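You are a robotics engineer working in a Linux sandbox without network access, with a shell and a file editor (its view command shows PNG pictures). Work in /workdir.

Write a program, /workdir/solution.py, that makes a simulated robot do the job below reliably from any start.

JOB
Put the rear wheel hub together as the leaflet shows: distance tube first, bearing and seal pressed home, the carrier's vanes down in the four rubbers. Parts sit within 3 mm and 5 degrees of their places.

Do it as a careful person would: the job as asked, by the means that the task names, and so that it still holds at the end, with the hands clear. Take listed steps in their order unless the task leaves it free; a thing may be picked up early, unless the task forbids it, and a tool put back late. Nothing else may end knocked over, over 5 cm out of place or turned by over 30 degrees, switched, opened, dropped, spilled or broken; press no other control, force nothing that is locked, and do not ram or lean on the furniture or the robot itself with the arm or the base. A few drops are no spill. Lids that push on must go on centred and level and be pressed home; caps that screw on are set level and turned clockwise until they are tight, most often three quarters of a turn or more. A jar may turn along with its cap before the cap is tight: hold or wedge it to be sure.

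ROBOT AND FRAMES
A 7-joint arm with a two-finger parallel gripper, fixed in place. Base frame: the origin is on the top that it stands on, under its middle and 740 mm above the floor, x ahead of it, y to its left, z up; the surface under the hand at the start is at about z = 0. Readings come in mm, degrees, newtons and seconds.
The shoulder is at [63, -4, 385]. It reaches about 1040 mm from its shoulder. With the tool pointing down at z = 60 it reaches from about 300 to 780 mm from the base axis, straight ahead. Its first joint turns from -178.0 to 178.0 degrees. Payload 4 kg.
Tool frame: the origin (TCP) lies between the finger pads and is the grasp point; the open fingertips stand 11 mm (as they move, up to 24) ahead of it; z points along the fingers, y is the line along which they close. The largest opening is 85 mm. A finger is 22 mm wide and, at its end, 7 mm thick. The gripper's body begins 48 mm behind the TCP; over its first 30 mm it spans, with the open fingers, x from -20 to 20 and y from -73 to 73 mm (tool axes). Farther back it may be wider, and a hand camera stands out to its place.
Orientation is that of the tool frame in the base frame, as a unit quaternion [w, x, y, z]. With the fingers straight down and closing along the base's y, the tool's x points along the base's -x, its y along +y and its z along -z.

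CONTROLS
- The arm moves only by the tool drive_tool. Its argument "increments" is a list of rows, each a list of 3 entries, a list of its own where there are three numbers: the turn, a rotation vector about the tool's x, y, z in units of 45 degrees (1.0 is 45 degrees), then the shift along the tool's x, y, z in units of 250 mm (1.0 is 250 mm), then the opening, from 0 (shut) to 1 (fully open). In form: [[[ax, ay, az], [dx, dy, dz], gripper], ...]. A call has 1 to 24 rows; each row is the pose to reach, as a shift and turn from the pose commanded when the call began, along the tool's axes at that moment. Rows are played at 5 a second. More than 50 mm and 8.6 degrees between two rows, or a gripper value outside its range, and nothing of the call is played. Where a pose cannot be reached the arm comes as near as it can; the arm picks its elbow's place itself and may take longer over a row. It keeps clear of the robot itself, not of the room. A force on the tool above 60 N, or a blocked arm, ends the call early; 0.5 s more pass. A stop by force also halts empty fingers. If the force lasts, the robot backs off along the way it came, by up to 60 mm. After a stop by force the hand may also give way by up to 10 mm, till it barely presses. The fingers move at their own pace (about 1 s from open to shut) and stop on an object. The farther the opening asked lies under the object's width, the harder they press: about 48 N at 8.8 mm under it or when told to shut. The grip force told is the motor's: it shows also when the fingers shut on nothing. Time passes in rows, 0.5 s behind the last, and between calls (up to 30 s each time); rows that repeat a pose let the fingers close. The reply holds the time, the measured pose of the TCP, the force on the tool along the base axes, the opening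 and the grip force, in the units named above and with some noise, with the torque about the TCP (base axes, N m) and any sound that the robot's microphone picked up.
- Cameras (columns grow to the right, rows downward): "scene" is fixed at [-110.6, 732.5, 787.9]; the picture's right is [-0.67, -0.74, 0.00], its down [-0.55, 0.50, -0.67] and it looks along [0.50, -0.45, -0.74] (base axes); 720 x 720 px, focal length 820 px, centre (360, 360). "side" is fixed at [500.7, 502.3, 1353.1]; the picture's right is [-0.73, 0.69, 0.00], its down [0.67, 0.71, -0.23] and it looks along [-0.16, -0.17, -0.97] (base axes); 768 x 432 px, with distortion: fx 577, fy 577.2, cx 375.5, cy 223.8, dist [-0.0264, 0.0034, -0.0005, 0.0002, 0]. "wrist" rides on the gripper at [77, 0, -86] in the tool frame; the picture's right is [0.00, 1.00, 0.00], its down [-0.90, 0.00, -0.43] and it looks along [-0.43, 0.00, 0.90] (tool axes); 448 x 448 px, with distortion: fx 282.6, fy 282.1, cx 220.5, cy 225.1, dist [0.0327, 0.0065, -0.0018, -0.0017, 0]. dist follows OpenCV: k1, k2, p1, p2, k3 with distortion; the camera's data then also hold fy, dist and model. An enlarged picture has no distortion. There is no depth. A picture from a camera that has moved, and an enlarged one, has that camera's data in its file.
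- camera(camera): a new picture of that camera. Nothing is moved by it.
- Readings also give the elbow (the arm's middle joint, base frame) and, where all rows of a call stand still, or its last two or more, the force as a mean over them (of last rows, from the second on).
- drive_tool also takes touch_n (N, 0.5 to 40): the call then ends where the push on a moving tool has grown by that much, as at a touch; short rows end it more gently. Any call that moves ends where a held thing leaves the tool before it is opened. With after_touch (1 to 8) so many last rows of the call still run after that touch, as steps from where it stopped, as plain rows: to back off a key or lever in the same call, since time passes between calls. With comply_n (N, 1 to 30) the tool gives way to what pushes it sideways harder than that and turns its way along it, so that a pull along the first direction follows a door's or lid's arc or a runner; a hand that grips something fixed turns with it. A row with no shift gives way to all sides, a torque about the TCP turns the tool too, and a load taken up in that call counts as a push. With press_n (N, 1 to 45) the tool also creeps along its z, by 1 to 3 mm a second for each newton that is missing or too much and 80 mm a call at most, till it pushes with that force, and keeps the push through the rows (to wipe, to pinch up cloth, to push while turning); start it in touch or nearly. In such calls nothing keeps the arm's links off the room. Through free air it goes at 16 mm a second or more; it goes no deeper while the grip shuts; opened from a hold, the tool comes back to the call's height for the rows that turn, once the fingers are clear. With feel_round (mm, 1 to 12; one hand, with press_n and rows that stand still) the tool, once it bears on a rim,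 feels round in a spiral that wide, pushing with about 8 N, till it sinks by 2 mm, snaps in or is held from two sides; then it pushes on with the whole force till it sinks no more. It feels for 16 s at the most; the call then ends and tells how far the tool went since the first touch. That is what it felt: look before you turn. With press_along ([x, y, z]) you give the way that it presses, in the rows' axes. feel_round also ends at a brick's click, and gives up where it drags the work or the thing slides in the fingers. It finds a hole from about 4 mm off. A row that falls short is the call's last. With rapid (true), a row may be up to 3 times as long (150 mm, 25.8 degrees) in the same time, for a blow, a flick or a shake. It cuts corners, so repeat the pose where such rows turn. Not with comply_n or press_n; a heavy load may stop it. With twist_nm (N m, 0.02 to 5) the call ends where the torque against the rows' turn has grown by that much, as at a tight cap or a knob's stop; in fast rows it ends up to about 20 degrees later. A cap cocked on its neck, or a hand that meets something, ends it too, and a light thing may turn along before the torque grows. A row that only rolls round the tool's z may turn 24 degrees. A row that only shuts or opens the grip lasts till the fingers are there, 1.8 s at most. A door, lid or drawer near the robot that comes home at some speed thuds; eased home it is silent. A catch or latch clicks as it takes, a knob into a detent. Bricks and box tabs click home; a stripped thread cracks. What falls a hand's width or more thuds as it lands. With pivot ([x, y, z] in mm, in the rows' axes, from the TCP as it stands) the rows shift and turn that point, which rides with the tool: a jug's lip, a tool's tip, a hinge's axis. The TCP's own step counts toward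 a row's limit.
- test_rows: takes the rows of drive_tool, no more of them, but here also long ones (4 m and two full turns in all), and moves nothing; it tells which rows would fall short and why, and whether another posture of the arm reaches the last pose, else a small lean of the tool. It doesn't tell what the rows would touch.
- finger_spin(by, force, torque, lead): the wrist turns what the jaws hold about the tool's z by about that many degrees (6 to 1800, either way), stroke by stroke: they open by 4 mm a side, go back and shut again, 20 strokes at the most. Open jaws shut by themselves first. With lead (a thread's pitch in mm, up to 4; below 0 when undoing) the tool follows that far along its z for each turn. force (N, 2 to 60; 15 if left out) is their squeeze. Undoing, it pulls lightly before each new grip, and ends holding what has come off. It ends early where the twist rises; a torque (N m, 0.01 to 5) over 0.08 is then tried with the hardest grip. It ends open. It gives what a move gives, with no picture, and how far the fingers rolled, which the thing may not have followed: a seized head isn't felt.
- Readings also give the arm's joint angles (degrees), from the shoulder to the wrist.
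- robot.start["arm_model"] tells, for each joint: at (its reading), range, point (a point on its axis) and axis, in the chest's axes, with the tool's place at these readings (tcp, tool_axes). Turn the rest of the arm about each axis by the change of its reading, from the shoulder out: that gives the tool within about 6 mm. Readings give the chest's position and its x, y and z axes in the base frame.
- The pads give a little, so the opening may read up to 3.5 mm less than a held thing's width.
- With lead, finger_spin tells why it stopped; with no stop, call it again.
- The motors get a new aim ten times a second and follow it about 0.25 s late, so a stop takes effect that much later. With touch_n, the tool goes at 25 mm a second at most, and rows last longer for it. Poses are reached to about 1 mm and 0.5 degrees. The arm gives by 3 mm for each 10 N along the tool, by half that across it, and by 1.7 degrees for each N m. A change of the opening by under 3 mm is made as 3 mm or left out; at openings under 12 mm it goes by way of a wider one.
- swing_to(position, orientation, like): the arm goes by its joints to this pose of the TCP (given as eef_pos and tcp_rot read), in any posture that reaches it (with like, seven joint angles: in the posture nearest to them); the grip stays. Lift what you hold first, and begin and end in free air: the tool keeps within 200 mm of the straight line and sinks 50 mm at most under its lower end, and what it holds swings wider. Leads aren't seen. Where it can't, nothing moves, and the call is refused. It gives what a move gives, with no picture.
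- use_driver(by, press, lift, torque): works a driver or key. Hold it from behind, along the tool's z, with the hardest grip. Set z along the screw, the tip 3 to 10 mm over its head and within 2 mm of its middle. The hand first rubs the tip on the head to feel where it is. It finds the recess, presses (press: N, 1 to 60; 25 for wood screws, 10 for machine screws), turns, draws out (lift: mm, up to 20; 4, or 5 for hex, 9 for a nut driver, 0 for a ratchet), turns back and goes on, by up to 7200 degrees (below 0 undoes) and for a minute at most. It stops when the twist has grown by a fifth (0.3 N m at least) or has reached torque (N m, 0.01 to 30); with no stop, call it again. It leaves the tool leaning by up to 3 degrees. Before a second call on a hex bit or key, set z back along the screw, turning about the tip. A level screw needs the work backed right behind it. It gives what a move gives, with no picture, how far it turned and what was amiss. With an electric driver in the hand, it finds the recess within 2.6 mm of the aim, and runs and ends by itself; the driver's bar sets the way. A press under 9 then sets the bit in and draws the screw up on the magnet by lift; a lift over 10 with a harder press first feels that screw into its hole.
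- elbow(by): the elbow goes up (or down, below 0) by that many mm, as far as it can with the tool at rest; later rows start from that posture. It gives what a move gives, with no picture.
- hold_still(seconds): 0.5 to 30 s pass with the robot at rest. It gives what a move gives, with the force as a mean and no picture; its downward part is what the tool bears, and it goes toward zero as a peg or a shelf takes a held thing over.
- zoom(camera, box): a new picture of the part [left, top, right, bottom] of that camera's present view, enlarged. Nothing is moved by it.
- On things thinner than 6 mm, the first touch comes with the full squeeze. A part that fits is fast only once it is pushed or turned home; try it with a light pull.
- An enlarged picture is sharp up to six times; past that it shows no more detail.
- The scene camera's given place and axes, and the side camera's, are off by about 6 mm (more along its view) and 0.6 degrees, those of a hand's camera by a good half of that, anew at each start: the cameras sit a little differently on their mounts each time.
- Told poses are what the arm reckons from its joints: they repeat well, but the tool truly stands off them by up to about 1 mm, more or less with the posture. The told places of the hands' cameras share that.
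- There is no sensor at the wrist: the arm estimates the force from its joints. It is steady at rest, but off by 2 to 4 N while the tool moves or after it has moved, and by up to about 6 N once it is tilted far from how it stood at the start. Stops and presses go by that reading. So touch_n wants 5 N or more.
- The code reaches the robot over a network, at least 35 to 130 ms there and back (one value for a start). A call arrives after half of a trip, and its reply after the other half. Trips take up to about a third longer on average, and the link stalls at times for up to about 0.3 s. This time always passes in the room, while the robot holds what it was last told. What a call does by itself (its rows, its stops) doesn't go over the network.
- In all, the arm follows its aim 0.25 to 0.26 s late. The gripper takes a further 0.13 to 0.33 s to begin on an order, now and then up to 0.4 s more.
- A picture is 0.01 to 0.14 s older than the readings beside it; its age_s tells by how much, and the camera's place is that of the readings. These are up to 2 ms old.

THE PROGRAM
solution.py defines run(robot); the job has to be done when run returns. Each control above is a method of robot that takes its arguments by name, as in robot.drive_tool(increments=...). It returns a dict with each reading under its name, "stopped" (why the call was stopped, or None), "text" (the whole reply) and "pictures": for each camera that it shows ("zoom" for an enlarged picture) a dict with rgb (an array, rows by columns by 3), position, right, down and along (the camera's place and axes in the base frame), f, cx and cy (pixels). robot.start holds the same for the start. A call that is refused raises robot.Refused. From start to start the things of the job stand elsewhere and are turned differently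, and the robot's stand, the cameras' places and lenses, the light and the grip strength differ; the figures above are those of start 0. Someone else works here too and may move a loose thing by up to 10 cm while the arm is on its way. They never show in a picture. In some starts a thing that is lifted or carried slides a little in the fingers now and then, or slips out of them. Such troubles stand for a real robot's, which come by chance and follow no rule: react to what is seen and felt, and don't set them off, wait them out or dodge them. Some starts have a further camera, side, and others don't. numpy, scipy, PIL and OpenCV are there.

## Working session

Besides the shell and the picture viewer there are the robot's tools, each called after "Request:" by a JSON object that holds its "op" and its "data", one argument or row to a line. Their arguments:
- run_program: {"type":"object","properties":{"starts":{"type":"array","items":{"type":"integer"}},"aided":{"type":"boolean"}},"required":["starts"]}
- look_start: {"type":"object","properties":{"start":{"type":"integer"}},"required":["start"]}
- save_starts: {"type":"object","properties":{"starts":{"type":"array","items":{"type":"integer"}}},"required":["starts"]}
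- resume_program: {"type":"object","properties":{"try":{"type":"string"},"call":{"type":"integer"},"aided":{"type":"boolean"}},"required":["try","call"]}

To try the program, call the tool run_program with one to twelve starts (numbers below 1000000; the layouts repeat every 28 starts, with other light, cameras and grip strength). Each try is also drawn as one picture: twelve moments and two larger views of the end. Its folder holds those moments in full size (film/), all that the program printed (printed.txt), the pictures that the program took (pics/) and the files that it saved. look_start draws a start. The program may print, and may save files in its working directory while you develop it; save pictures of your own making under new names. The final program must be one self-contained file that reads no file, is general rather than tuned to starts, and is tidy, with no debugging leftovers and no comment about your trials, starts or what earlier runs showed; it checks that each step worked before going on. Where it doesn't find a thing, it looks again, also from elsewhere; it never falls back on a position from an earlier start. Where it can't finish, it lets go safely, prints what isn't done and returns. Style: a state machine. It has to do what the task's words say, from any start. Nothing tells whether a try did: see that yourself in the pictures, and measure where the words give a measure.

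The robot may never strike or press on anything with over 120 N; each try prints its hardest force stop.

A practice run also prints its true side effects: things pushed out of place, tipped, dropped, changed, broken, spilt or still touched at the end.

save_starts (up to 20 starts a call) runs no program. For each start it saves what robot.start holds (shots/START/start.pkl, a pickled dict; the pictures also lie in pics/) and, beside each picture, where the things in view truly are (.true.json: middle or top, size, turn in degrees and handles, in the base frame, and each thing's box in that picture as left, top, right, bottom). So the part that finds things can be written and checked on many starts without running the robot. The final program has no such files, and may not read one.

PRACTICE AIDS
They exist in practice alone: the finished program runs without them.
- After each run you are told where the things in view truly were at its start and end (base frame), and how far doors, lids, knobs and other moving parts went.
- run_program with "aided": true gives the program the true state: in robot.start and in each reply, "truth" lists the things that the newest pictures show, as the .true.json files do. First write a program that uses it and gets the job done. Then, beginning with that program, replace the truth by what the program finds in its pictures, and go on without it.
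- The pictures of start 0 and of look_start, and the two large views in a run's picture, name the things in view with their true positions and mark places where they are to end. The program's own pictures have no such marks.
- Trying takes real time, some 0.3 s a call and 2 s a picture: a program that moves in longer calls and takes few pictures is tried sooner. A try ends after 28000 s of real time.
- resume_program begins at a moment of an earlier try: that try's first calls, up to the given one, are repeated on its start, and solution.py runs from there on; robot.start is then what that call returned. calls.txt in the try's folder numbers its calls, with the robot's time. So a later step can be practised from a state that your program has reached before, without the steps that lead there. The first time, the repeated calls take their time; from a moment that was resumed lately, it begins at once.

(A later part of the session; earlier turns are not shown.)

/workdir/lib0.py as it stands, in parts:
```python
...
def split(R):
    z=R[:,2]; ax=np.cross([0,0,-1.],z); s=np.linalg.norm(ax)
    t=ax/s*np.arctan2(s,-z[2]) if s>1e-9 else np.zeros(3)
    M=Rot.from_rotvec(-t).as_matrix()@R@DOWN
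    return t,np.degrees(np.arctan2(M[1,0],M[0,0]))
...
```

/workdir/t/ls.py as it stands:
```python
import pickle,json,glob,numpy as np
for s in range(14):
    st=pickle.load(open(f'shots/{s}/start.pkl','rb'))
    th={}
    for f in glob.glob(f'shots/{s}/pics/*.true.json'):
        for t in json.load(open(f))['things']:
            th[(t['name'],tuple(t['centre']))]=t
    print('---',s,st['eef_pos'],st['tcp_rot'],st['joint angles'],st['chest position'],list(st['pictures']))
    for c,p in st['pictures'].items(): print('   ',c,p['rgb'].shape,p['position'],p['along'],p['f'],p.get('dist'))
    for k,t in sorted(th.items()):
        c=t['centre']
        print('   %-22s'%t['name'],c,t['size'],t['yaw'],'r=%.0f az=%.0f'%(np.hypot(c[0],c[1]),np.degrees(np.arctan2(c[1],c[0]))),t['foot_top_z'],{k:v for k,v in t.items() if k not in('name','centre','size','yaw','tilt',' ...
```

```bash
cd /workdir; ls; cat lib0.py; cat meas.py; cat mont.py
```

```text
e1.py
e2.py
e3.py
lib0.py
meas.py
mont.py
pics
runs
shots
solution.py
start0
t
import numpy as np, pickle, time
from scipy.spatial.transform import Rotation as Rot
from PIL import Image
def q2R(q): return Rot.from_quat([q[1],q[2],q[3],q[0]]).as_matrix()
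def R2q(R):
    x,y,z,w=Rot.from_matrix(R).as_quat(); return [w,x,y,z]
def Rz(d): return Rot.from_euler('z',d,degrees=True).as_matrix()
def Ry(d): return Rot.from_euler('y',d,degrees=True).as_matrix()
def Rx(d): return Rot.from_euler('x',d,degrees=True).as_matrix()
DOWN=np.diag([-1.,1,-1])
def down(yaw,pitch=0): return Rz(yaw)@DOWN@Ry(pitch)
class Arm:
    def __init__(s,robot):
        s.robot=robot; s.r=robot.start; s.g=s.r['grip_width']/85 if s.r['grip_width']<84 else 1.0
        s.sync(); s.n=0
    def sync(s):
        s.p=np.array(s.r['eef_pos'],float); s.R=q2R(s.r['tcp_rot'])
    @property
    def pos(s): return np.array(s.r['eef_pos'],float)
    @property
    def rot(s): return q2R(s.r['tcp_rot'])
    def rows(s,p,R,g,step=45,hold=0):
        d=s.R.T@(np.array(p)-s.p); w=Rot.from_matrix(s.R.T@R).as_rotvec(degrees=True)
        n=max(1,int(np.ceil(max(np.linalg.norm(d)/step,np.linalg.norm(w)/8))))
        return d,w,n
    def go(s,p,R=None,g=None,step=45,hold=0,**kw):
        R=s.R if R is None else R
        if g is not None: s.g=float(np.clip(g/85,0,1))
        while True:
            d,w,n=s.rows(p,R,s.g,step)
            m=min(n,24-hold)
            rows=[[(w*k/n/45).tolist(),(d*k/n/250).tolist(),s.g] for k in range(1,m+1)]
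            rows+=[rows[-1]]*hold
            t=time.time()
            s.r=s.robot.drive_tool(increments=rows,**kw)
            s.dt=time.time()-t
            s.p=s.p+s.R@d*m/n; s.R=s.R@Rot.from_rotvec(w*m/n,degrees=True).as_matrix()
            if s.r['stopped'] or 'press_n' in kw: s.sync(); break
            if m==n: break
        return s.r
    def show(s,tag=''):
        r=s.r; print(tag,'t',r['clock'],'pos',r['eef_pos'],'cmd',s.p.round(1),'F',r['ft_force'],'T',r['wrist_torque'],'w',r['grip_width'],r['grip_force'],'q',r['joint angles'],r['stopped'],r['text'][r['text'].find('chest axes'):][70:400].replace('\n',' | '))
    def keep(s,name,p):
        Image.fromarray(p['rgb']).save(name+'.png')
        pickle.dump(dict(pic={k:v for k,v in p.items() if k!='rgb'},eef=s.r['eef_pos'],rot=s.r['tcp_rot']),open(name+'.pkl','wb'))
        return p
    def pic(s,name,cam='wrist'):
        r=s.robot.camera(camera=cam); s.last=r; return s.keep(name,r['pictures'][cam])
    def zoomat(s,name,cam,P,size):
        c=s.robot.start['pictures'][cam]
        if cam=='wrist':
            pos=s.pos+s.rot@np.array([77,0,-86.]); A=np.array([[0,1,0],[-.9026,0,-.4305],[-.4305,0,.9026]])@s.rot.T
        else: pos=c['position']; A=np.array([c['right'],c['down'],c['along']])
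        v=A@(np.array(P)-pos); u=np.array([c['cx'],c['cy']])+c['f']*v[:2]/v[2]; h=c['f']*size/2/v[2]
        H,W=c['rgb'].shape[:2]; h=min(h,H/2-.01); u=np.clip(u,[h,h],[W-h,H-h])
        r=s.last=s.robot.zoom(camera=cam,box=[float(u[0]-h),float(u[1]-h),float(u[0]+h),float(u[1]+h)])
        return s.keep(name,r['pictures']['zoom'])
def truth(r,name): return [t for t in r['truth'] if name in t['name']]
AX=np.array([60.,0])
def wrap(a): return (a+180)%360-180
def azim(p): return np.degrees(np.arctan2(p[1]-AX[1],p[0]-AX[0]))
def split(R):
    z=R[:,2]; ax=np.cross([0,0,-1.],z); s=np.linalg.norm(ax)
    t=ax/s*np.arctan2(s,-z[2]) if s>1e-9 else np.zeros(3)
    M=Rot.from_rotvec(-t).as_matrix()@R@DOWN
    return t,np.degrees(np.arctan2(M[1,0],M[0,0]))
def travel(s,p,R,g=None,**kw):
    p=np.array(p,float)
    if g is not None: s.g=float(np.clip(g/85,0,1))
    t0,y0=split(s.R); t1,y1=split(R)
    a0=azim(s.p-309.5*s.R[:,2]); a1=azim(p-309.5*R[:,2])
    s0=wrap(y0-a0+180); q7=s.r['joint angles'][6]
    if abs(s0-q7)>180: s0+=360*np.sign(q7-s0)
    s1=wrap(y1-a1+180)
    dy=s1-s0+wrap(a1-a0)
    n=int(np.ceil(max(np.linalg.norm(p-s.p)/45,(abs(dy)+np.degrees(np.linalg.norm(t1-t0)))/8.3,1)))
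    way=[(s.p+(p-s.p)*k/n,Rot.from_rotvec(t0+(t1-t0)*k/n).as_matrix()@down(y0+dy*k/n)) for k in range(1,n+1)]
    for i in range(0,n,20):
        ch=way[i:i+20]
        rows=[[(Rot.from_matrix(s.R.T@Rk).as_rotvec(degrees=True)/45).tolist(),(s.R.T@(pk-s.p)/250).tolist(),s.g] for pk,Rk in ch]
        s.r=s.robot.drive_tool(increments=rows,**kw); s.p,s.R=ch[-1]
        if s.r['stopped'] or np.linalg.norm(s.pos-s.p)>5: s.show('SHORT'); s.sync(); break
Arm.travel=travel
def lookat(P,yaw,dist,pitch):
    R=down(yaw,pitch)
    cam=np.array(P)-dist*(R@np.array([-.4305,0,.9026]))
    return cam-R@np.array([77,0,-86.]),R
def reach(p,R):
    w=np.array(p)-309.5*R[:,2]; return np.linalg.norm(w-[60,0,384.8])
def settle(s,p,R=None,n=3,verbose=False,**kw):
    for i in range(n):
        e=np.array(p)-s.pos; w=Rot.from_matrix(R@s.rot.T).as_rotvec(degrees=True) if R is not None else np.zeros(3)
        if verbose: print('   settle',e.round(2),w.round(2))
        if np.abs(e).max()<.15 and np.abs(w).max()<.15: break
        s.go(s.p+e,Rot.from_rotvec(w,degrees=True).as_matrix()@s.R,hold=1,**kw)
Arm.settle=settle
import numpy as np, pickle, cv2
from PIL import Image
from scipy.spatial.transform import Rotation as Rot
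from scipy.ndimage import map_coordinates, gaussian_filter
from scipy.optimize import least_squares
EEF=True
class V:
    def __init__(s,f):
        d=pickle.load(open(f+'.pkl','rb')); p=d['pic']; s.d=d; s.rgb=np.array(Image.open(f+'.png')); s.name=f
        s.c0=np.array(p['position'],float); A=np.array([p['right'],p['down'],p['along']],float); u,_,vt=np.linalg.svd(A); s.A0=u@vt
        if EEF and s.rgb.shape[0]==448: s.c0=np.array(d["eef"])+s.A0.T@np.array([[0,1,0],[-.9026,0,-.4305],[-.4305,0,.9026]])@[77,0,-85.5]
        s.f=p['f']; s.fy=p.get('fy',p['f']); s.cx=p['cx']; s.cy=p['cy']; s.dist=p.get('dist'); s.set(np.zeros(6))
        s.g=gaussian_filter(np.log(s.rgb.astype(float).mean(2)+10),0.7)
    def set(s,e):
        s.c=s.c0+s.A0.T@e[:3]; s.A=Rot.from_rotvec(e[3:6],degrees=True).as_matrix()@s.A0
    def pr(s,P):
        v=(np.asarray(P,float)-s.c)@s.A.T; x=v[...,0]/v[...,2]; y=v[...,1]/v[...,2]
        if s.dist is not None:
            k1,k2,p1,p2,k3=s.dist; r=x*x+y*y; k=1+k1*r+k2*r*r
            x,y=x*k+2*p1*x*y+p2*(r+2*x*x),y*k+p1*(r+2*y*y)+2*p2*x*y
        return np.stack([s.f*x+s.cx-.5,s.fy*y+s.cy-.5],-1)
    def back(s,u,z):
        d=s.A.T@np.array([(u[0]+.5-s.cx)/s.f,(u[1]+.5-s.cy)/s.fy,1]); return s.c+d*(z-s.c[2])/d[2]
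    def rect(s,c,z,half,res,yaw=0):
        t=np.arange(-half,half+res/2,res); X,Y=np.meshgrid(t,-t); a=np.radians(yaw)
        u=s.pr(np.stack([c[0]+X*np.cos(a)-Y*np.sin(a),c[1]+X*np.sin(a)+Y*np.cos(a),0*X+z],-1)).astype(np.float32)
        return cv2.remap(s.rgb,u[...,0],u[...,1],cv2.INTER_CUBIC)
    def edges(s,P,N,rng,pol):
        # P points, N unit normals (3d), rng mm ; returns image targets
        t=np.linspace(-rng,rng,41); u=s.pr(P[:,None]+N[:,None]*t[None,:,None])
        I=map_coordinates(s.g,[u[...,1],u[...,0]],order=3,mode='nearest'); G=np.gradient(I,axis=1)*pol
        k=np.clip(G.argmax(1),1,39); i=np.arange(len(P)); a,b,c=G[i,k-1],G[i,k],G[i,k+1]
        o=np.clip((a-c)/(2*(a-2*b+c)-1e-12),-1,1); d=t[k]+o*(t[1]-t[0])
        uu=s.pr(P+N*d[:,None]); ok=(uu>3).all(1)&(uu<s.rgb.shape[0]-4).all(1)&(k>1)&(k<39)&(b/(t[1]-t[0])>.15)
        return uu,ok
    def backs(s,u,z):
        d=np.c_[(u[:,0]+.5-s.cx)/s.f,(u[:,1]+.5-s.cy)/s.fy,np.ones(len(u))]@s.A; return s.c+d*((z-s.c[2])/d[:,2])[:,None]
def grid(im,half,res,step=10,zoom=1):
    im=im.copy()
    for v in np.arange(-(half//step)*step,half+.1,step):
        k=int(round((v+half)/res)); 
        if 0<=k<im.shape[0]:
            im[k,::4]=(0,255,255) if v else (255,0,0); im[::4,k]=(0,255,255) if v else (255,0,0)
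    return im
def ring(step=3):
    th=np.radians(np.arange(0,360,step)+1); return np.c_[np.cos(th),np.sin(th),0*th]
def sweep(views,c,rs,zs,Us,cap=.08):
    S=np.zeros((len(zs),len(rs)))
    for v in views:
        for i,z in enumerate(zs):
            P=np.array([c[0],c[1],z])+Us[None]*rs[:,None,None]; u=v.pr(P)
            I=map_coordinates(v.g,[u[...,1],u[...,0]],order=1,mode='nearest')
            S[i]+=np.clip(np.gradient(I,axis=0),-cap,cap).mean(1)
    return S/len(views)
def peaks(S,rs,zs,n=25):
    from scipy.ndimage import maximum_filter
    A=abs(S); m=(A==maximum_filter(A,(9,5))); L=sorted([(A[i,j],rs[j],zs[i],S[i,j]) for i,j in zip(*np.nonzero(m))])[::-1][:n]
    print('; '.join('r %.1f z %.1f s %.0f'%(r,z,s*1000) for _,r,z,s in sorted(L,key=lambda t:t[1])))
def centre(views,c,z,rs,span=3):
    U=ring(6); best=None
    for sp,st in ((span,.4),(.4,.08)):
        o=[]
        for dx in np.arange(-sp,sp+.01,st):
            for dy in np.arange(-sp,sp+.01,st):
                o.append((np.sum(sweep(views,[c[0]+dx,c[1]+dy],rs,[z],U,.05)**4),c[0]+dx,c[1]+dy))
        c=max(o)[1:]
    return c
import sys
from PIL import Image, ImageDraw
def mont(files,out,cols,size=None,labels=None):
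    ims=[Image.open(f).convert('RGB') if isinstance(f,str) else Image.fromarray(f) for f in files]
    if size: ims=[i.resize((size,int(size*i.height/i.width)),Image.LANCZOS) for i in ims]
    w=max(i.width for i in ims);h=max(i.height for i in ims)
    rows=(len(ims)+cols-1)//cols
    M=Image.new('RGB',(w*cols,h*rows))
    for k,i in enumerate(ims):
        M.paste(i,((k%cols)*w,(k//cols)*h))
        if labels: ImageDraw.Draw(M).text(((k%cols)*w+3,(k//cols)*h+3),str(labels[k]),fill=(0,255,255))
    M.save(out)
if __name__=='__main__':
    mont(sys.argv[4:],sys.argv[1],int(sys.argv[2]),int(sys.argv[3]) or None,[f.split('/')[-1] if 'shots' not in f else f.split('/')[1] for f in sys.argv[4:]])
```

```bash
cd /workdir; cat e3.py; cat t/m5.py; cat t/m7.py; ls t runs; python3 t/ls.py | head -60
```

```text
def run(robot):
    a=Arm(robot)
    H=np.array(truth(robot.start,'hub')[0]['centre']); H[2]=78; az=azim(H)
    a.go(a.p+[0,0,40])
    k=0
    for sp,z,dx,dy in [(0,290,0,0),(0,170,0,0),(0,170,0,70),(0,170,0,-70),(0,170,60,0),(0,110,0,0),(90,110,0,0),(-90,110,0,0),(-150,110,0,0),(-90,200,60,0),(90,200,60,0),(150,170,0,0)]:
        R=down(az+180+sp); p=np.r_[H[:2],z]-R@[dx,dy,0]
        a.travel(p,R); a.show(k); a.settle(p,R,4,True)
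        a.zoomat(f'hub{k}','wrist',H,170); a.zoomat(f'hubc{k}','wrist',H,75); k+=1
    a.zoomat('fing','wrist',a.pos,130)
    a.travel(a.p+[0,0,60],down(az+180))
    for g in (60,37,20,0):
        a.go(a.p,g=g); a.show(); a.zoomat(f'fing{g}','wrist',a.pos,g+45)
    r=a.go(a.p+Rz(az)@[400,0,0]); print(r['text']); a.show()
    r=a.go(a.p); print(r['text']); a.show()
    print(robot.test_rows(increments=[[[0,0,0],[.4,0,0],1],[[0,0,0],[-.4,0,0],1]]))
import sys; sys.path.insert(0,'.')
from meas import *; from mont import mont
np.set_printoptions(suppress=True,linewidth=200)
R='runs/006_start8/'
views=[V(R+f'hub{k}') for k in range(9)]+[V(R+f'hubc{k}') for k in range(9)]+[V(f'runs/007_start8/hub{c}{k}') for k in range(12) for c in ('','c')]
th=np.radians(np.arange(0,360,3)+1); U=np.c_[np.cos(th),np.sin(th),0*th]
off=np.abs((np.degrees(th)+45)%90-45)>8
x=np.r_[np.load('t/e8.npy')[:8],76.7]
C=[(28.95,-1),(19.68,1),(57.3,1)]
for it in range(3):
    obs=[]
    for v in views:
        v.set(x[:6])
        for r,p in C:
            u,ok=v.edges(x[6:9]+U[off]*r,U[off],.8,p); obs.append((v,r,u[ok]))
    def res(x):
        for v in views: v.set(x[:6])
        return np.r_[np.concatenate([np.hypot(*(v.backs(u,x[8])-x[6:9])[:,:2].T)-r for v,r,u in obs]),x[5]*.3]
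    x=least_squares(res,x,loss='soft_l1',f_scale=.1).x; print(x.round(2),np.median(abs(res(x))))
np.save('t/e8b.npy',x); res(x)
# (r,z) sweep: edge strength of coaxial circles over views
def sweep(views,c,rs,zs,Us):
    S=np.zeros((len(zs),len(rs)))
    for v in views:
        for i,z in enumerate(zs):
            P=np.array([c[0],c[1],z])+Us[None]*rs[:,None,None]; u=v.pr(P)
            I=map_coordinates(v.g,[u[...,1],u[...,0]],order=1,mode='nearest')
            S[i]+=np.clip(np.abs(np.gradient(I,axis=0)),0,.08).mean(1)
    return S/len(views)
def peaks(S,rs,zs,n=25):
    from scipy.ndimage import maximum_filter
    m=(S==maximum_filter(S,(9,5))); L=sorted([(S[i,j],rs[j],zs[i]) for i,j in zip(*np.nonzero(m))])[::-1][:n]
    for s,r,z in sorted(L,key=lambda t:t[1]): print('  r %.1f z %.1f s %.3f'%(r,z,s))
rs=np.arange(4,76,.1); zs=np.arange(0,82,.5)
S=sweep(views[:18],x[6:8],rs,zs,U[off][::2]); peaks(S,rs,zs-(x[8]-78),30)
im=np.clip(S/S.max()*400,0,255).astype(np.uint8)[::-1]; Image.fromarray(im).resize((1440,1640//2)).save('t/a.png')
import sys; sys.path.insert(0,'.')
from meas import *; from mont import mont
from scipy.spatial import ConvexHull
np.set_printoptions(suppress=True,linewidth=200)
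R='runs/006_start8/'; x=np.load('t/e8b.npy'); dz=-1.4
vs=[V(R+f'rub{k}') for k in range(6)]; pts=[]
for v in vs:
    v.set(x[:6]); r=gaussian_filter(v.rgb[...,0].astype(float)-.5*v.rgb[...,2],.8); big=cv2.resize(r,None,fx=4,fy=4,interpolation=cv2.INTER_CUBIC)
    dark=np.percentile(r,8)
    m=(big<dark+14).astype(np.uint8); m=cv2.morphologyEx(m,cv2.MORPH_OPEN,np.ones((9,9)))
    c=max(cv2.findContours(m,cv2.RETR_EXTERNAL,cv2.CHAIN_APPROX_NONE)[0],key=len)[::8,0].astype(float)
    c=(c+.5)/4-.5; t=np.roll(c,-3,0)-np.roll(c,3,0); n=np.c_[-t[:,1],t[:,0]]; n/=np.linalg.norm(n,axis=1)[:,None]
    s=np.linspace(-3,3,25); I=map_coordinates(r,[c[:,1,None]+n[:,1,None]*s,c[:,0,None]+n[:,0,None]*s],order=3); G=abs(np.gradient(I,axis=1)); k=G.argmax(1); ok=G.max(1)>1.5
    pts.append((c+n*s[k][:,None])[ok])
base=np.array([[-9,4.3],[15.4,4.3],[13.4,15.5],[9,27],[1,37],[-15.4,20.5]])
def shape(p):
    B=p[3:15].reshape(6,2); T=p[15:27].reshape(6,2); h=p[27]; B0=p[28:40].reshape(6,2); h0=p[40]; w=p[41:45]
    blk=np.r_[np.c_[B0,np.zeros(6)],np.c_[B,np.full(6,h0)],np.c_[B,np.full(6,h)],np.c_[T,np.full(6,28)]]
    web=np.array([[a,b,c] for a in w[:2] for b in(-6,6) for c in w[2:]])
    return [blk,blk*[1,-1,1],web]
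def res(p):
    o=[]; M=Rot.from_euler('z',p[2],degrees=True).as_matrix()
    for v,c in zip(vs,pts):
        D=[]
        for S in shape(p):
            e=ConvexHull(v.pr(S@M.T+[p[0],p[1],dz])).equations; D.append((c@e[:,:2].T+e[:,2]).max(1))
        o.append(np.min(D,0))
    return np.r_[np.concatenate(o),(p[3:]-p0[3:])*.3,(p[5]+p[13])*30]
cen=base.mean(0)
p0=np.r_[401,-4,-142,base.ravel(),(cen+(base-cen)*.92).ravel(),25,(cen+(base-cen)*.96).ravel(),2,-6,13,0,3]
p=least_squares(res,p0,loss='soft_l1',f_scale=.5).x
print(p[:3].round(2)); print(p[3:15].reshape(6,2).round(2).tolist(),p[15:27].reshape(6,2).round(2).tolist(),p[27],p[28:40].reshape(6,2).round(2).tolist(),p[40:],np.median(abs(res(p))),np.percentile(abs(res(p)),95))
ims=[]
M=Rot.from_euler('z',p[2],degrees=True).as_matrix()
for v in vs:
    im=cv2.resize((255*(v.rgb/255)**.45).astype(np.uint8),None,fx=1.33,fy=1.33)
    for S in shape(p)[:2]:
        u=(v.pr(S@M.T+[p[0],p[1],dz])+.5)*1.33-.5
        for k,col in ((0,(0,0,255)),(2,(255,0,0)),(3,(0,255,0))): cv2.polylines(im,[np.int32(u[6*k:6*k+6]*16)],True,col,1,cv2.LINE_AA,4)
    ims.append(im)
mont(ims,'t/a.png',3)
runs:
002_start0
003_start0
004_start0
005_start0
006_start8
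007_start11
007_start2
007_start5
007_start8

t:
a.png
b.png
c.png
cal7.pkl
e8.npy
e8b.npy
ls.py
m1.py
m2.py
m3.py
m4.py
m5.py
m6.py
m7.py
m8.py
m9.py
--- 0 [424.2, 353.5, 274.7] [0.0, -0.001, 1.0, -0.001] [39.0, 33.9, -8.2, 85.1, 5.3, 61.4, 131.7] [0.1, -0.0, 384.8] ['scene', 'wrist', 'side']
    scene (720, 720, 3) [-110.6  732.5  787.9] [ 0.4966 -0.448  -0.7434] 819.7 None
    wrist (448, 448, 3) [348.5 354.  360.1] [ 0.4305 -0.0016 -0.9026] 282.6 [ 0.0327  0.0065 -0.0018 -0.0017  0.    ]
    side (432, 768, 3) [ 500.7  502.3 1353.1] [-0.1555 -0.1652 -0.9739] 577.0 [-0.0264  0.0034 -0.0005  0.0002  0.    ]
   black damper rubber    [294.0, 82.0, 14.0] [31.0, 74.0, 28.0] 77.0 r=305 az=16 [0.0, 28.0] {}
   black damper rubber    [367.0, 379.0, 14.0] [31.0, 74.0, 28.0] -15.0 r=528 az=46 [0.0, 28.0] {}
   black damper rubber    [492.0, 261.0, 14.0] [31.0, 74.0, 28.0] -90.0 r=557 az=28 [0.0, 28.0] {}
   black damper rubber    [549.0, 347.0, 14.0] [31.0, 74.0, 28.0] 28.0 r=649 az=32 [0.0, 28.0] {}
   brown dust seal        [259.0, 386.0, 5.0] [35.0, 35.0, 9.0] -133.0 r=465 az=56 [0.0, 9.0] {}
   gold axle collar       [577.0, 142.0, 13.0] [25.0, 25.0, 25.0] -50.0 r=594 az=14 [0.0, 25.0] {}
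   long distance tube     [144.0, 176.0, 28.0] [20.0, 20.0, 55.0] 48.0 r=227 az=51 [0.0, 55.0] {}
   rear wheel hub         [299.0, 231.0, 39.0] [146.0, 146.0, 78.0] -96.0 r=378 az=38 [0.0, 78.0] {}
   sprocket carrier       [112.0, 306.0, 27.0] [145.0, 145.0, 54.0] 6.0 r=326 az=70 [0.0, 54.0] {}
   wheel bearing          [432.0, 354.0, 6.0] [37.0, 37.0, 12.0] 5.0 r=559 az=39 [0.0, 12.0] {}
--- 1 [272.7, -370.1, 368.9] [0.0, 0.0, 1.0, 0.0] [-57.5, 18.1, 3.8, 91.7, -1.2, 70.3, -118.5] [0.0, 0.2, 384.7] ['scene', 'wrist', 'side']
    scene (720, 720, 3) [-484.3 -759.7  803.1] [ 0.7446  0.4013 -0.5333] 989.1 None
    wrist (448, 448, 3) [ 195.7 -371.3  454.2] [ 4.303e-01 -9.000e-04 -9.028e-01] 282.6 [ 0.0327  0.0065 -0.0018 -0.0017  0.    ]
    side (432, 768, 3) [ 756.7 -664.8 1346.1] [-0.2045  0.3165 -0.9263] 577.0 [-0.0264  0.0034 -0.0005  0.0002  0.    ]
   black damper rubber    [134.0, -192.0, 14.0] [31.0, 74.0, 28.0] -30.0 r=234 az=-55 [0.0, 28.0] {}
   black damper rubber    [209.0, -322.0, 14.0] [31.0, 74.0, 28.0] 136.0 r=384 az=-57 [0.0, 28.0] {}
   black damper rubber    [254.0, -200.0, 14.0] [31.0, 74.0, 28.0] -63.0 r=323 az=-38 [0.0, 28.0] {}
   black damper rubber    [410.0, -149.0, 14.0] [31.0, 74.0, 28.0] 108.0 r=436 az=-20 [0.0, 28.0] {}
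   brown dust seal        [705.0, -329.0, 5.0] [35.0, 35.0, 9.0] -29.0 r=778 az=-25 [0.0, 9.0] {}
   gold axle collar       [608.0, -374.0, 13.0] [25.0, 25.0, 25.0] -145.0 r=714 az=-32 [0.0, 25.0] {}
   long distance tube     [435.0, -433.0, 28.0] [20.0, 20.0, 55.0] 104.0 r=614 az=-45 [0.0, 55.0] {}
   rear wheel hub         [422.0, -293.0, 39.0] [146.0, 146.0, 78.0] -27.0 r=514 az=-35 [0.0, 78.0] {}
   sprocket carrier       [785.0, -185.0, 27.0] [145.0, 145.0, 54.0] -19.0 r=807 az=-13 [0.0, 54.0] {}
   wheel bearing          [572.0, -243.0, 6.0] [37.0, 37.0, 12.0] 91.0 r=621 az=-23 [0.0, 12.0] {}
--- 2 [479.0, 91.1, 326.7] [-0.001, 0.0, 1.0, 0.0] [-25.0, 32.0, -57.6, 94.9, 28.5, 69.3, 140.9] [-0.2, 0.1, 384.9] ['scene', 'wrist', 'side']
    scene (720, 720, 3) [ 312.5 -624.5  618.9] [ 0.2365  0.7727 -0.589 ] 775.4 None
    wrist (448, 448, 3) [400.9  90.6 411.7] [ 4.286e-01  1.000e-04 -9.035e-01] 282.6 [ 0.0327  0.0065 -0.0018 -0.0017  0.    ]
    side (432, 768, 3) [ 744.  -153.1  977.4] [-0.2199  0.2555 -0.9415] 452.1 [-0.0264  0.0034 -0.0005  0.0002  0.    ]
   black damper rubber    [291.0, 61.0, 14.0] [31.0, 74.0, 28.0] 135.0 r=297 az=12 [0.0, 28.0] {}
   black damper rubber    [296.0, -172.0, 14.0] [31.0, 74.0, 28.0] -144.0 r=342 az=-30 [0.0, 28.0] {}
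   black damper rubber    [383.0, -52.0, 14.0] [31.0, 74.0, 28.0] -2.0 r=387 az=-8 [0.0, 28.0] {}
   black damper rubber    [467.0, -86.0, 14.0] [31.0, 74.0, 28.0] -42.0 r=475 az=-10 [0.0, 28.0] {}
   brown dust seal        [802.0, 257.0, 5.0] [35.0, 35.0, 9.0] 47.0 r=842 az=18 [0.0, 9.0] {}
   gold axle collar       [529.0, -44.0, 13.0] [25.0, 25.0, 25.0] 54.0 r=531 az=-5 [0.0, 25.0] {}
   leaflet                [242.0, 348.0, 133.0] [420.0, 193.0, 265.0] 53.0 r=424 az=55 [0.0, 265.0] {}
   long distance tube     [728.0, 206.0, 28.0] [20.0, 20.0, 55.0] 126.0 r=757 az=16 [0.0, 55.0] {}
   rear wheel hub         [443.0, 166.0, 39.0] [146.0, 146.0, 78.0] 165.0 r=473 az=21 [0.0, 78.0] {}
   sprocket carrier       [627.0, 332.0, 27.0] [145.0, 145.0, 54.0] -170.0 r=709 az=28 [0.0, 54.0] {}
   wheel bearing          [618.0, 84.0, 6.0] [37.0, 37.0, 12.0] 108.0 r=624 az=8 [0.0, 12.0] {}
--- 3 [218.8, 404.9, 355.6] [0.0, 0.0, 1.0, 0.0] [64.0, 20.0, -6.1, 91.6, 2.2, 68.4, 109.4] [0.0, 0.0, 384.8] ['scene', 'wrist', 'side']
    scene (720, 720, 3) [928.3 545.6 705.2] [-0.6481 -0.3542 -0.6742] 835.8 None
    wrist (448, 448, 3) [143.1 404.3 440.8] [ 0.4301  0.001  -0.9028] 282.6 [ 0.0327  0.0065 -0.0018 -0.0017  0.    ]
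    side (432, 768, 3) [ 285.6  234.5 1020.4] [ 0.0998  0.0126 -0.9949] 468.5 [-0.0264  0.0034 -0.0005  0.0002  0.    ]
   black damper rubber    [335.0, 172.0, 14.0] [31.0, 74.0, 28.0] 24.0 r=377 az=27 [0.0, 28.0] {}
   black damper rubber    [394.0, 370.0, 14.0] [31.0, 74.0, 28.0] 162.0 r=540 az=43 [0.0, 28.0] {}
   black damper rubber    [484.0, 376.0, 14.0] [31.0, 74.0, 28.0] 16.0 r=613 az=38 [0.0, 28.0] {}
   black damper rubber    [645.0, 155.0, 14.0] [31.0, 74.0, 28.0] 104.0 r=663 az=14 [0.0, 28.0] {}
   brown dust seal        [44.0, 239.0, 5.0] [35.0, 35.0, 9.0] -171.0 r=243 az=80 [0.0, 9.0] {}
   gold axle collar       [45.0, 328.0, 13.0] [25.0, 25.0, 25.0] 167.0 r=331 az=82 [0.0, 25.0] {}
   long distance tube     [335.0, 317.0, 28.0] [20.0, 20.0, 55.0] 41.0 r=461 az=43 [0.0, 55.0] {}
   rear wheel hub         [482.0, 200.0, 39.0] [146.0, 146.0, 78.0] -172.0 r=522 az=23 [0.0, 78.0] {}
   sprocket carrier       [191.0, 208.0, 27.0] [145.0, 145.0, 54.0] -9.0 r=282 az=47 [0.0, 54.0] {}
   wheel bearing          [298.0, 395.0, 6.0] [37.0, 37.0, 12.0] -95.0 r=495 az=53 [0.0, 12.0] {}
--- 4 [246.1, -388.6, 347.5] [0.0, 0.0, 1.0, 0.001] [-61.2, 19.6, 4.7, 93.6, -1.8, 66.8, -113.6] [-0.0, -0.1, 384.7] ['scene', 'wrist', 'side']
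    scene (720, 720, 3) [-284.7 -432.5  706.7] [ 0.7282  0.1852 -0.6599] 829.4 None
    wrist (448, 448, 3) [ 168.6 -389.4  432.8] [ 0.4307  0.0013 -0.9024] 282.6 [ 0.0327  0.0065 -0.0018 -0.0017  0.    ]Traceback (most recent call last):
  File "/workdir/t/ls.py", line 12, in <module>
    print('   %-22s'%t['name'],c,t['size'],t['yaw'],'r=%.0f az=%.0f'%(np.hypot(c[0],c[1]),np.degrees(np.arctan2(c[1],c[0]))),t['foot_top_z'],{k:v for k,v in t.items() if k not in('name','centre','size','yaw','tilt','foot_top_z','box')})
    ~~~~~^^^^^^^^^^^^^^^^^^^^^^^^^^^^^^^^^^^^^^^^^^^^^^^^^^^^^^^^^^^^^^^^^^^^^^^^^^^^^^^^^^^^^^^^^^^^^^^^^^^^^^^^^^^^^^^^^^^^^^^^^^^^^^^^^^^^^^^^^^^^^^^^^^^^^^^^^^^^^^^^^^^^^^^^^^^^^^^^^^^^^^^^^^^^^^^^^^^^^^^^^^^^^^^^^^^^^^^^^^^^^^^^^^^
BrokenPipeError: [Errno 32] Broken pipe
```

View /workdir/start0/pics/000_scene.png

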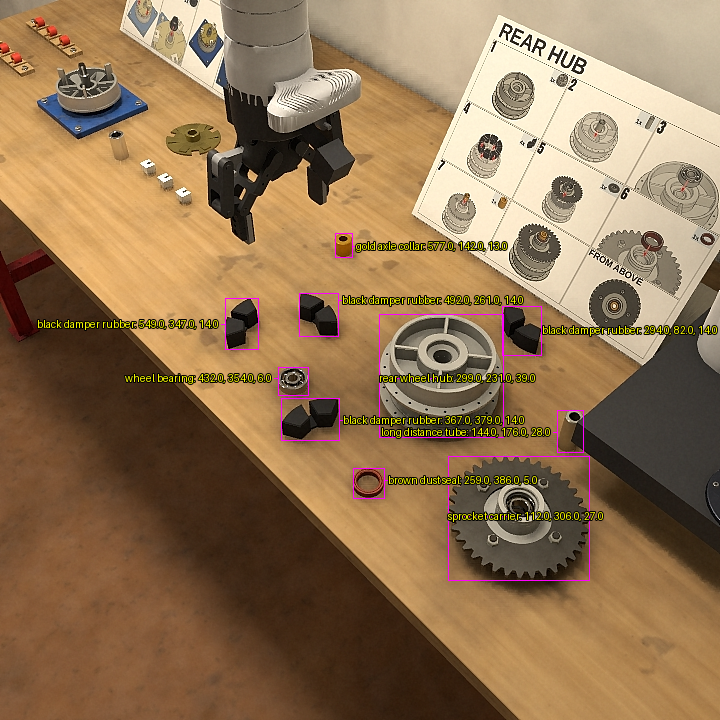

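```bash
cd /workdir; cat > t/ls2.py <<'E'
import pickle,json,glob,numpy as np
for s in range(14):
    T={}
    for f in sorted(glob.glob(f'shots/{s}/pics/*.true.json')):
        d=json.load(open(f)); d=d if isinstance(d,list) else d.get('things',d)
        for t in d: T[(t['name'],tuple(t['centre']))]=t
    print(s,' '.join('%s(%d,%d|r%d)'%(k[0].split()[-1][:4],k[1][0],k[1][1],np.hypot(*k[1][:2])) for k in sorted(T)))
E
python3 t/ls2.py; ls runs/006_start8 | head -100 | tr '\n' ' '
```

```text
0 rubb(294,82|r305) rubb(367,379|r527) rubb(492,261|r556) rubb(549,347|r649) seal(259,386|r464) coll(577,142|r594) tube(144,176|r227) hub(299,231|r377) carr(112,306|r325) bear(432,354|r558)
1 rubb(134,-192|r234) rubb(209,-322|r383) rubb(254,-200|r323) rubb(410,-149|r436) seal(705,-329|r777) coll(608,-374|r713) tube(435,-433|r613) hub(422,-293|r513) carr(785,-185|r806) bear(572,-243|r621)
2 rubb(291,61|r297) rubb(296,-172|r342) rubb(383,-52|r386) rubb(467,-86|r474) seal(802,257|r842) coll(529,-44|r530) leaf(242,348|r423) tube(728,206|r756) hub(443,166|r473) carr(627,332|r709) bear(618,84|r623)
3 rubb(335,172|r376) rubb(394,370|r540) rubb(484,376|r612) rubb(645,155|r663) seal(44,239|r243) coll(45,328|r331) tube(335,317|r461) hub(482,200|r521) carr(191,208|r282) bear(298,395|r494)
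4 rubb(100,-258|r276) rubb(252,-243|r350) rubb(347,-117|r366) rubb(369,-417|r556) seal(575,-389|r694) coll(80,-192|r208) tube(725,-388|r822) hub(426,-270|r504) carr(665,-177|r688) bear(508,-415|r655)
5 rubb(179,-391|r430) rubb(240,-214|r321) rubb(372,-92|r383) rubb(505,-106|r516) seal(795,-399|r889) coll(335,-386|r511) tube(507,-418|r657) hub(416,-252|r486) carr(628,-259|r679) bear(577,-398|r700)
6 rubb(310,48|r313) rubb(343,-124|r364) rubb(427,-104|r439) rubb(468,-38|r469) seal(601,128|r614) coll(295,-172|r341) leaf(235,303|r383) tube(643,165|r663) hub(452,167|r481) carr(612,392|r726) bear(630,236|r672)
7 rubb(311,7|r311) rubb(376,211|r431) rubb(381,-132|r403) rubb(585,70|r589) seal(504,322|r598) coll(499,-36|r500) leaf(265,370|r455) tube(586,192|r616) hub(460,113|r473) carr(705,407|r814) bear(596,312|r672)
8 rubb(313,60|r318) rubb(325,-112|r343) rubb(363,135|r387) rubb(401,-3|r401) seal(677,146|r692) coll(585,-4|r585) leaf(306,390|r495) tube(486,21|r486) hub(509,175|r538) carr(626,379|r731) bear(608,56|r610)
9 rubb(174,-299|r345) rubb(265,-285|r389) rubb(269,-149|r307) rubb(468,-135|r487) seal(657,-375|r756) coll(165,-230|r283) tube(538,-399|r669) hub(448,-272|r524) carr(660,-207|r691) bear(759,-372|r845) shoe(-30,-246|r247)
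10 rubb(194,-37|r197) rubb(205,-193|r281) rubb(265,-270|r378) rubb(266,-350|r439) seal(429,-398|r585) coll(608,-381|r717) tube(328,-425|r536) hub(427,-270|r505) carr(667,-178|r690) bear(671,-355|r759) shoe(-30,-246|r247)
11 rubb(225,15|r225) rubb(331,-144|r360) rubb(370,9|r370) rubb(507,33|r508) seal(778,315|r839) coll(559,-48|r561) tube(726,233|r762) hub(418,180|r455) carr(590,299|r661) bear(593,101|r601)
12 rubb(114,387|r403) rubb(280,228|r361) rubb(383,194|r429) rubb(391,349|r524) seal(351,648|r736) coll(247,137|r282) tube(412,611|r736) hub(251,407|r478) carr(199,700|r727) bear(345,582|r676)
13 rubb(112,-227|r253) rubb(209,-256|r330) rubb(290,-116|r312) rubb(297,-286|r412) seal(514,-412|r658) coll(191,-124|r227) tube(676,-399|r784) hub(456,-236|r513) carr(670,-229|r708) bear(342,-383|r513)
base0.pkl base0.png base1.pkl base1.png bear0.pkl bear0.png bear1.pkl bear1.png calls.txt car0.pkl car0.png car1.pkl car1.png car2.pkl car2.png carc0.pkl carc0.png carc1.pkl carc1.png carc2.pkl carc2.png collar0.pkl collar0.png collar1.pkl collar1.png film film.png hub0.pkl hub0.png hub1.pkl hub1.png hub2.pkl hub2.png hub3.pkl hub3.png hub4.pkl hub4.png hub5.pkl hub5.png hub6.pkl hub6.png hub7.pkl hub7.png hub8.pkl hub8.png hubc0.pkl hubc0.png hubc1.pkl hubc1.png hubc2.pkl hubc2.png hubc3.pkl hubc3.png hubc4.pkl hubc4.png hubc5.pkl hubc5.png hubc6.pkl hubc6.png hubc7.pkl hubc7.png hubc8.pkl hubc8.png pics printed.txt rub0.pkl rub0.png rub1.pkl rub1.png rub2.pkl rub2.png rub3.pkl rub3.png rub4.pkl rub4.png rub5.pkl rub5.png seal0.pkl seal0.png seal1.pkl seal1.png solution.py tube0.pkl tube0.png tube1.pkl tube1.png 
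```

```bash
cd /workdir; R=runs/006_start8; python3 mont.py t/a.png 4 380 $R/hub0.png $R/hub3.png $R/car0.png $R/car1.png $R/car2.png $R/carc0.png $R/bear0.png $R/seal0.png $R/collar0.png $R/tube0.png $R/rub0.png $R/rub3.png runs/007_start8/fing.png runs/007_start8/fing37.png runs/007_start8/hub5.png runs/007_start8/hubc5.png
```

```text
(no output)
```

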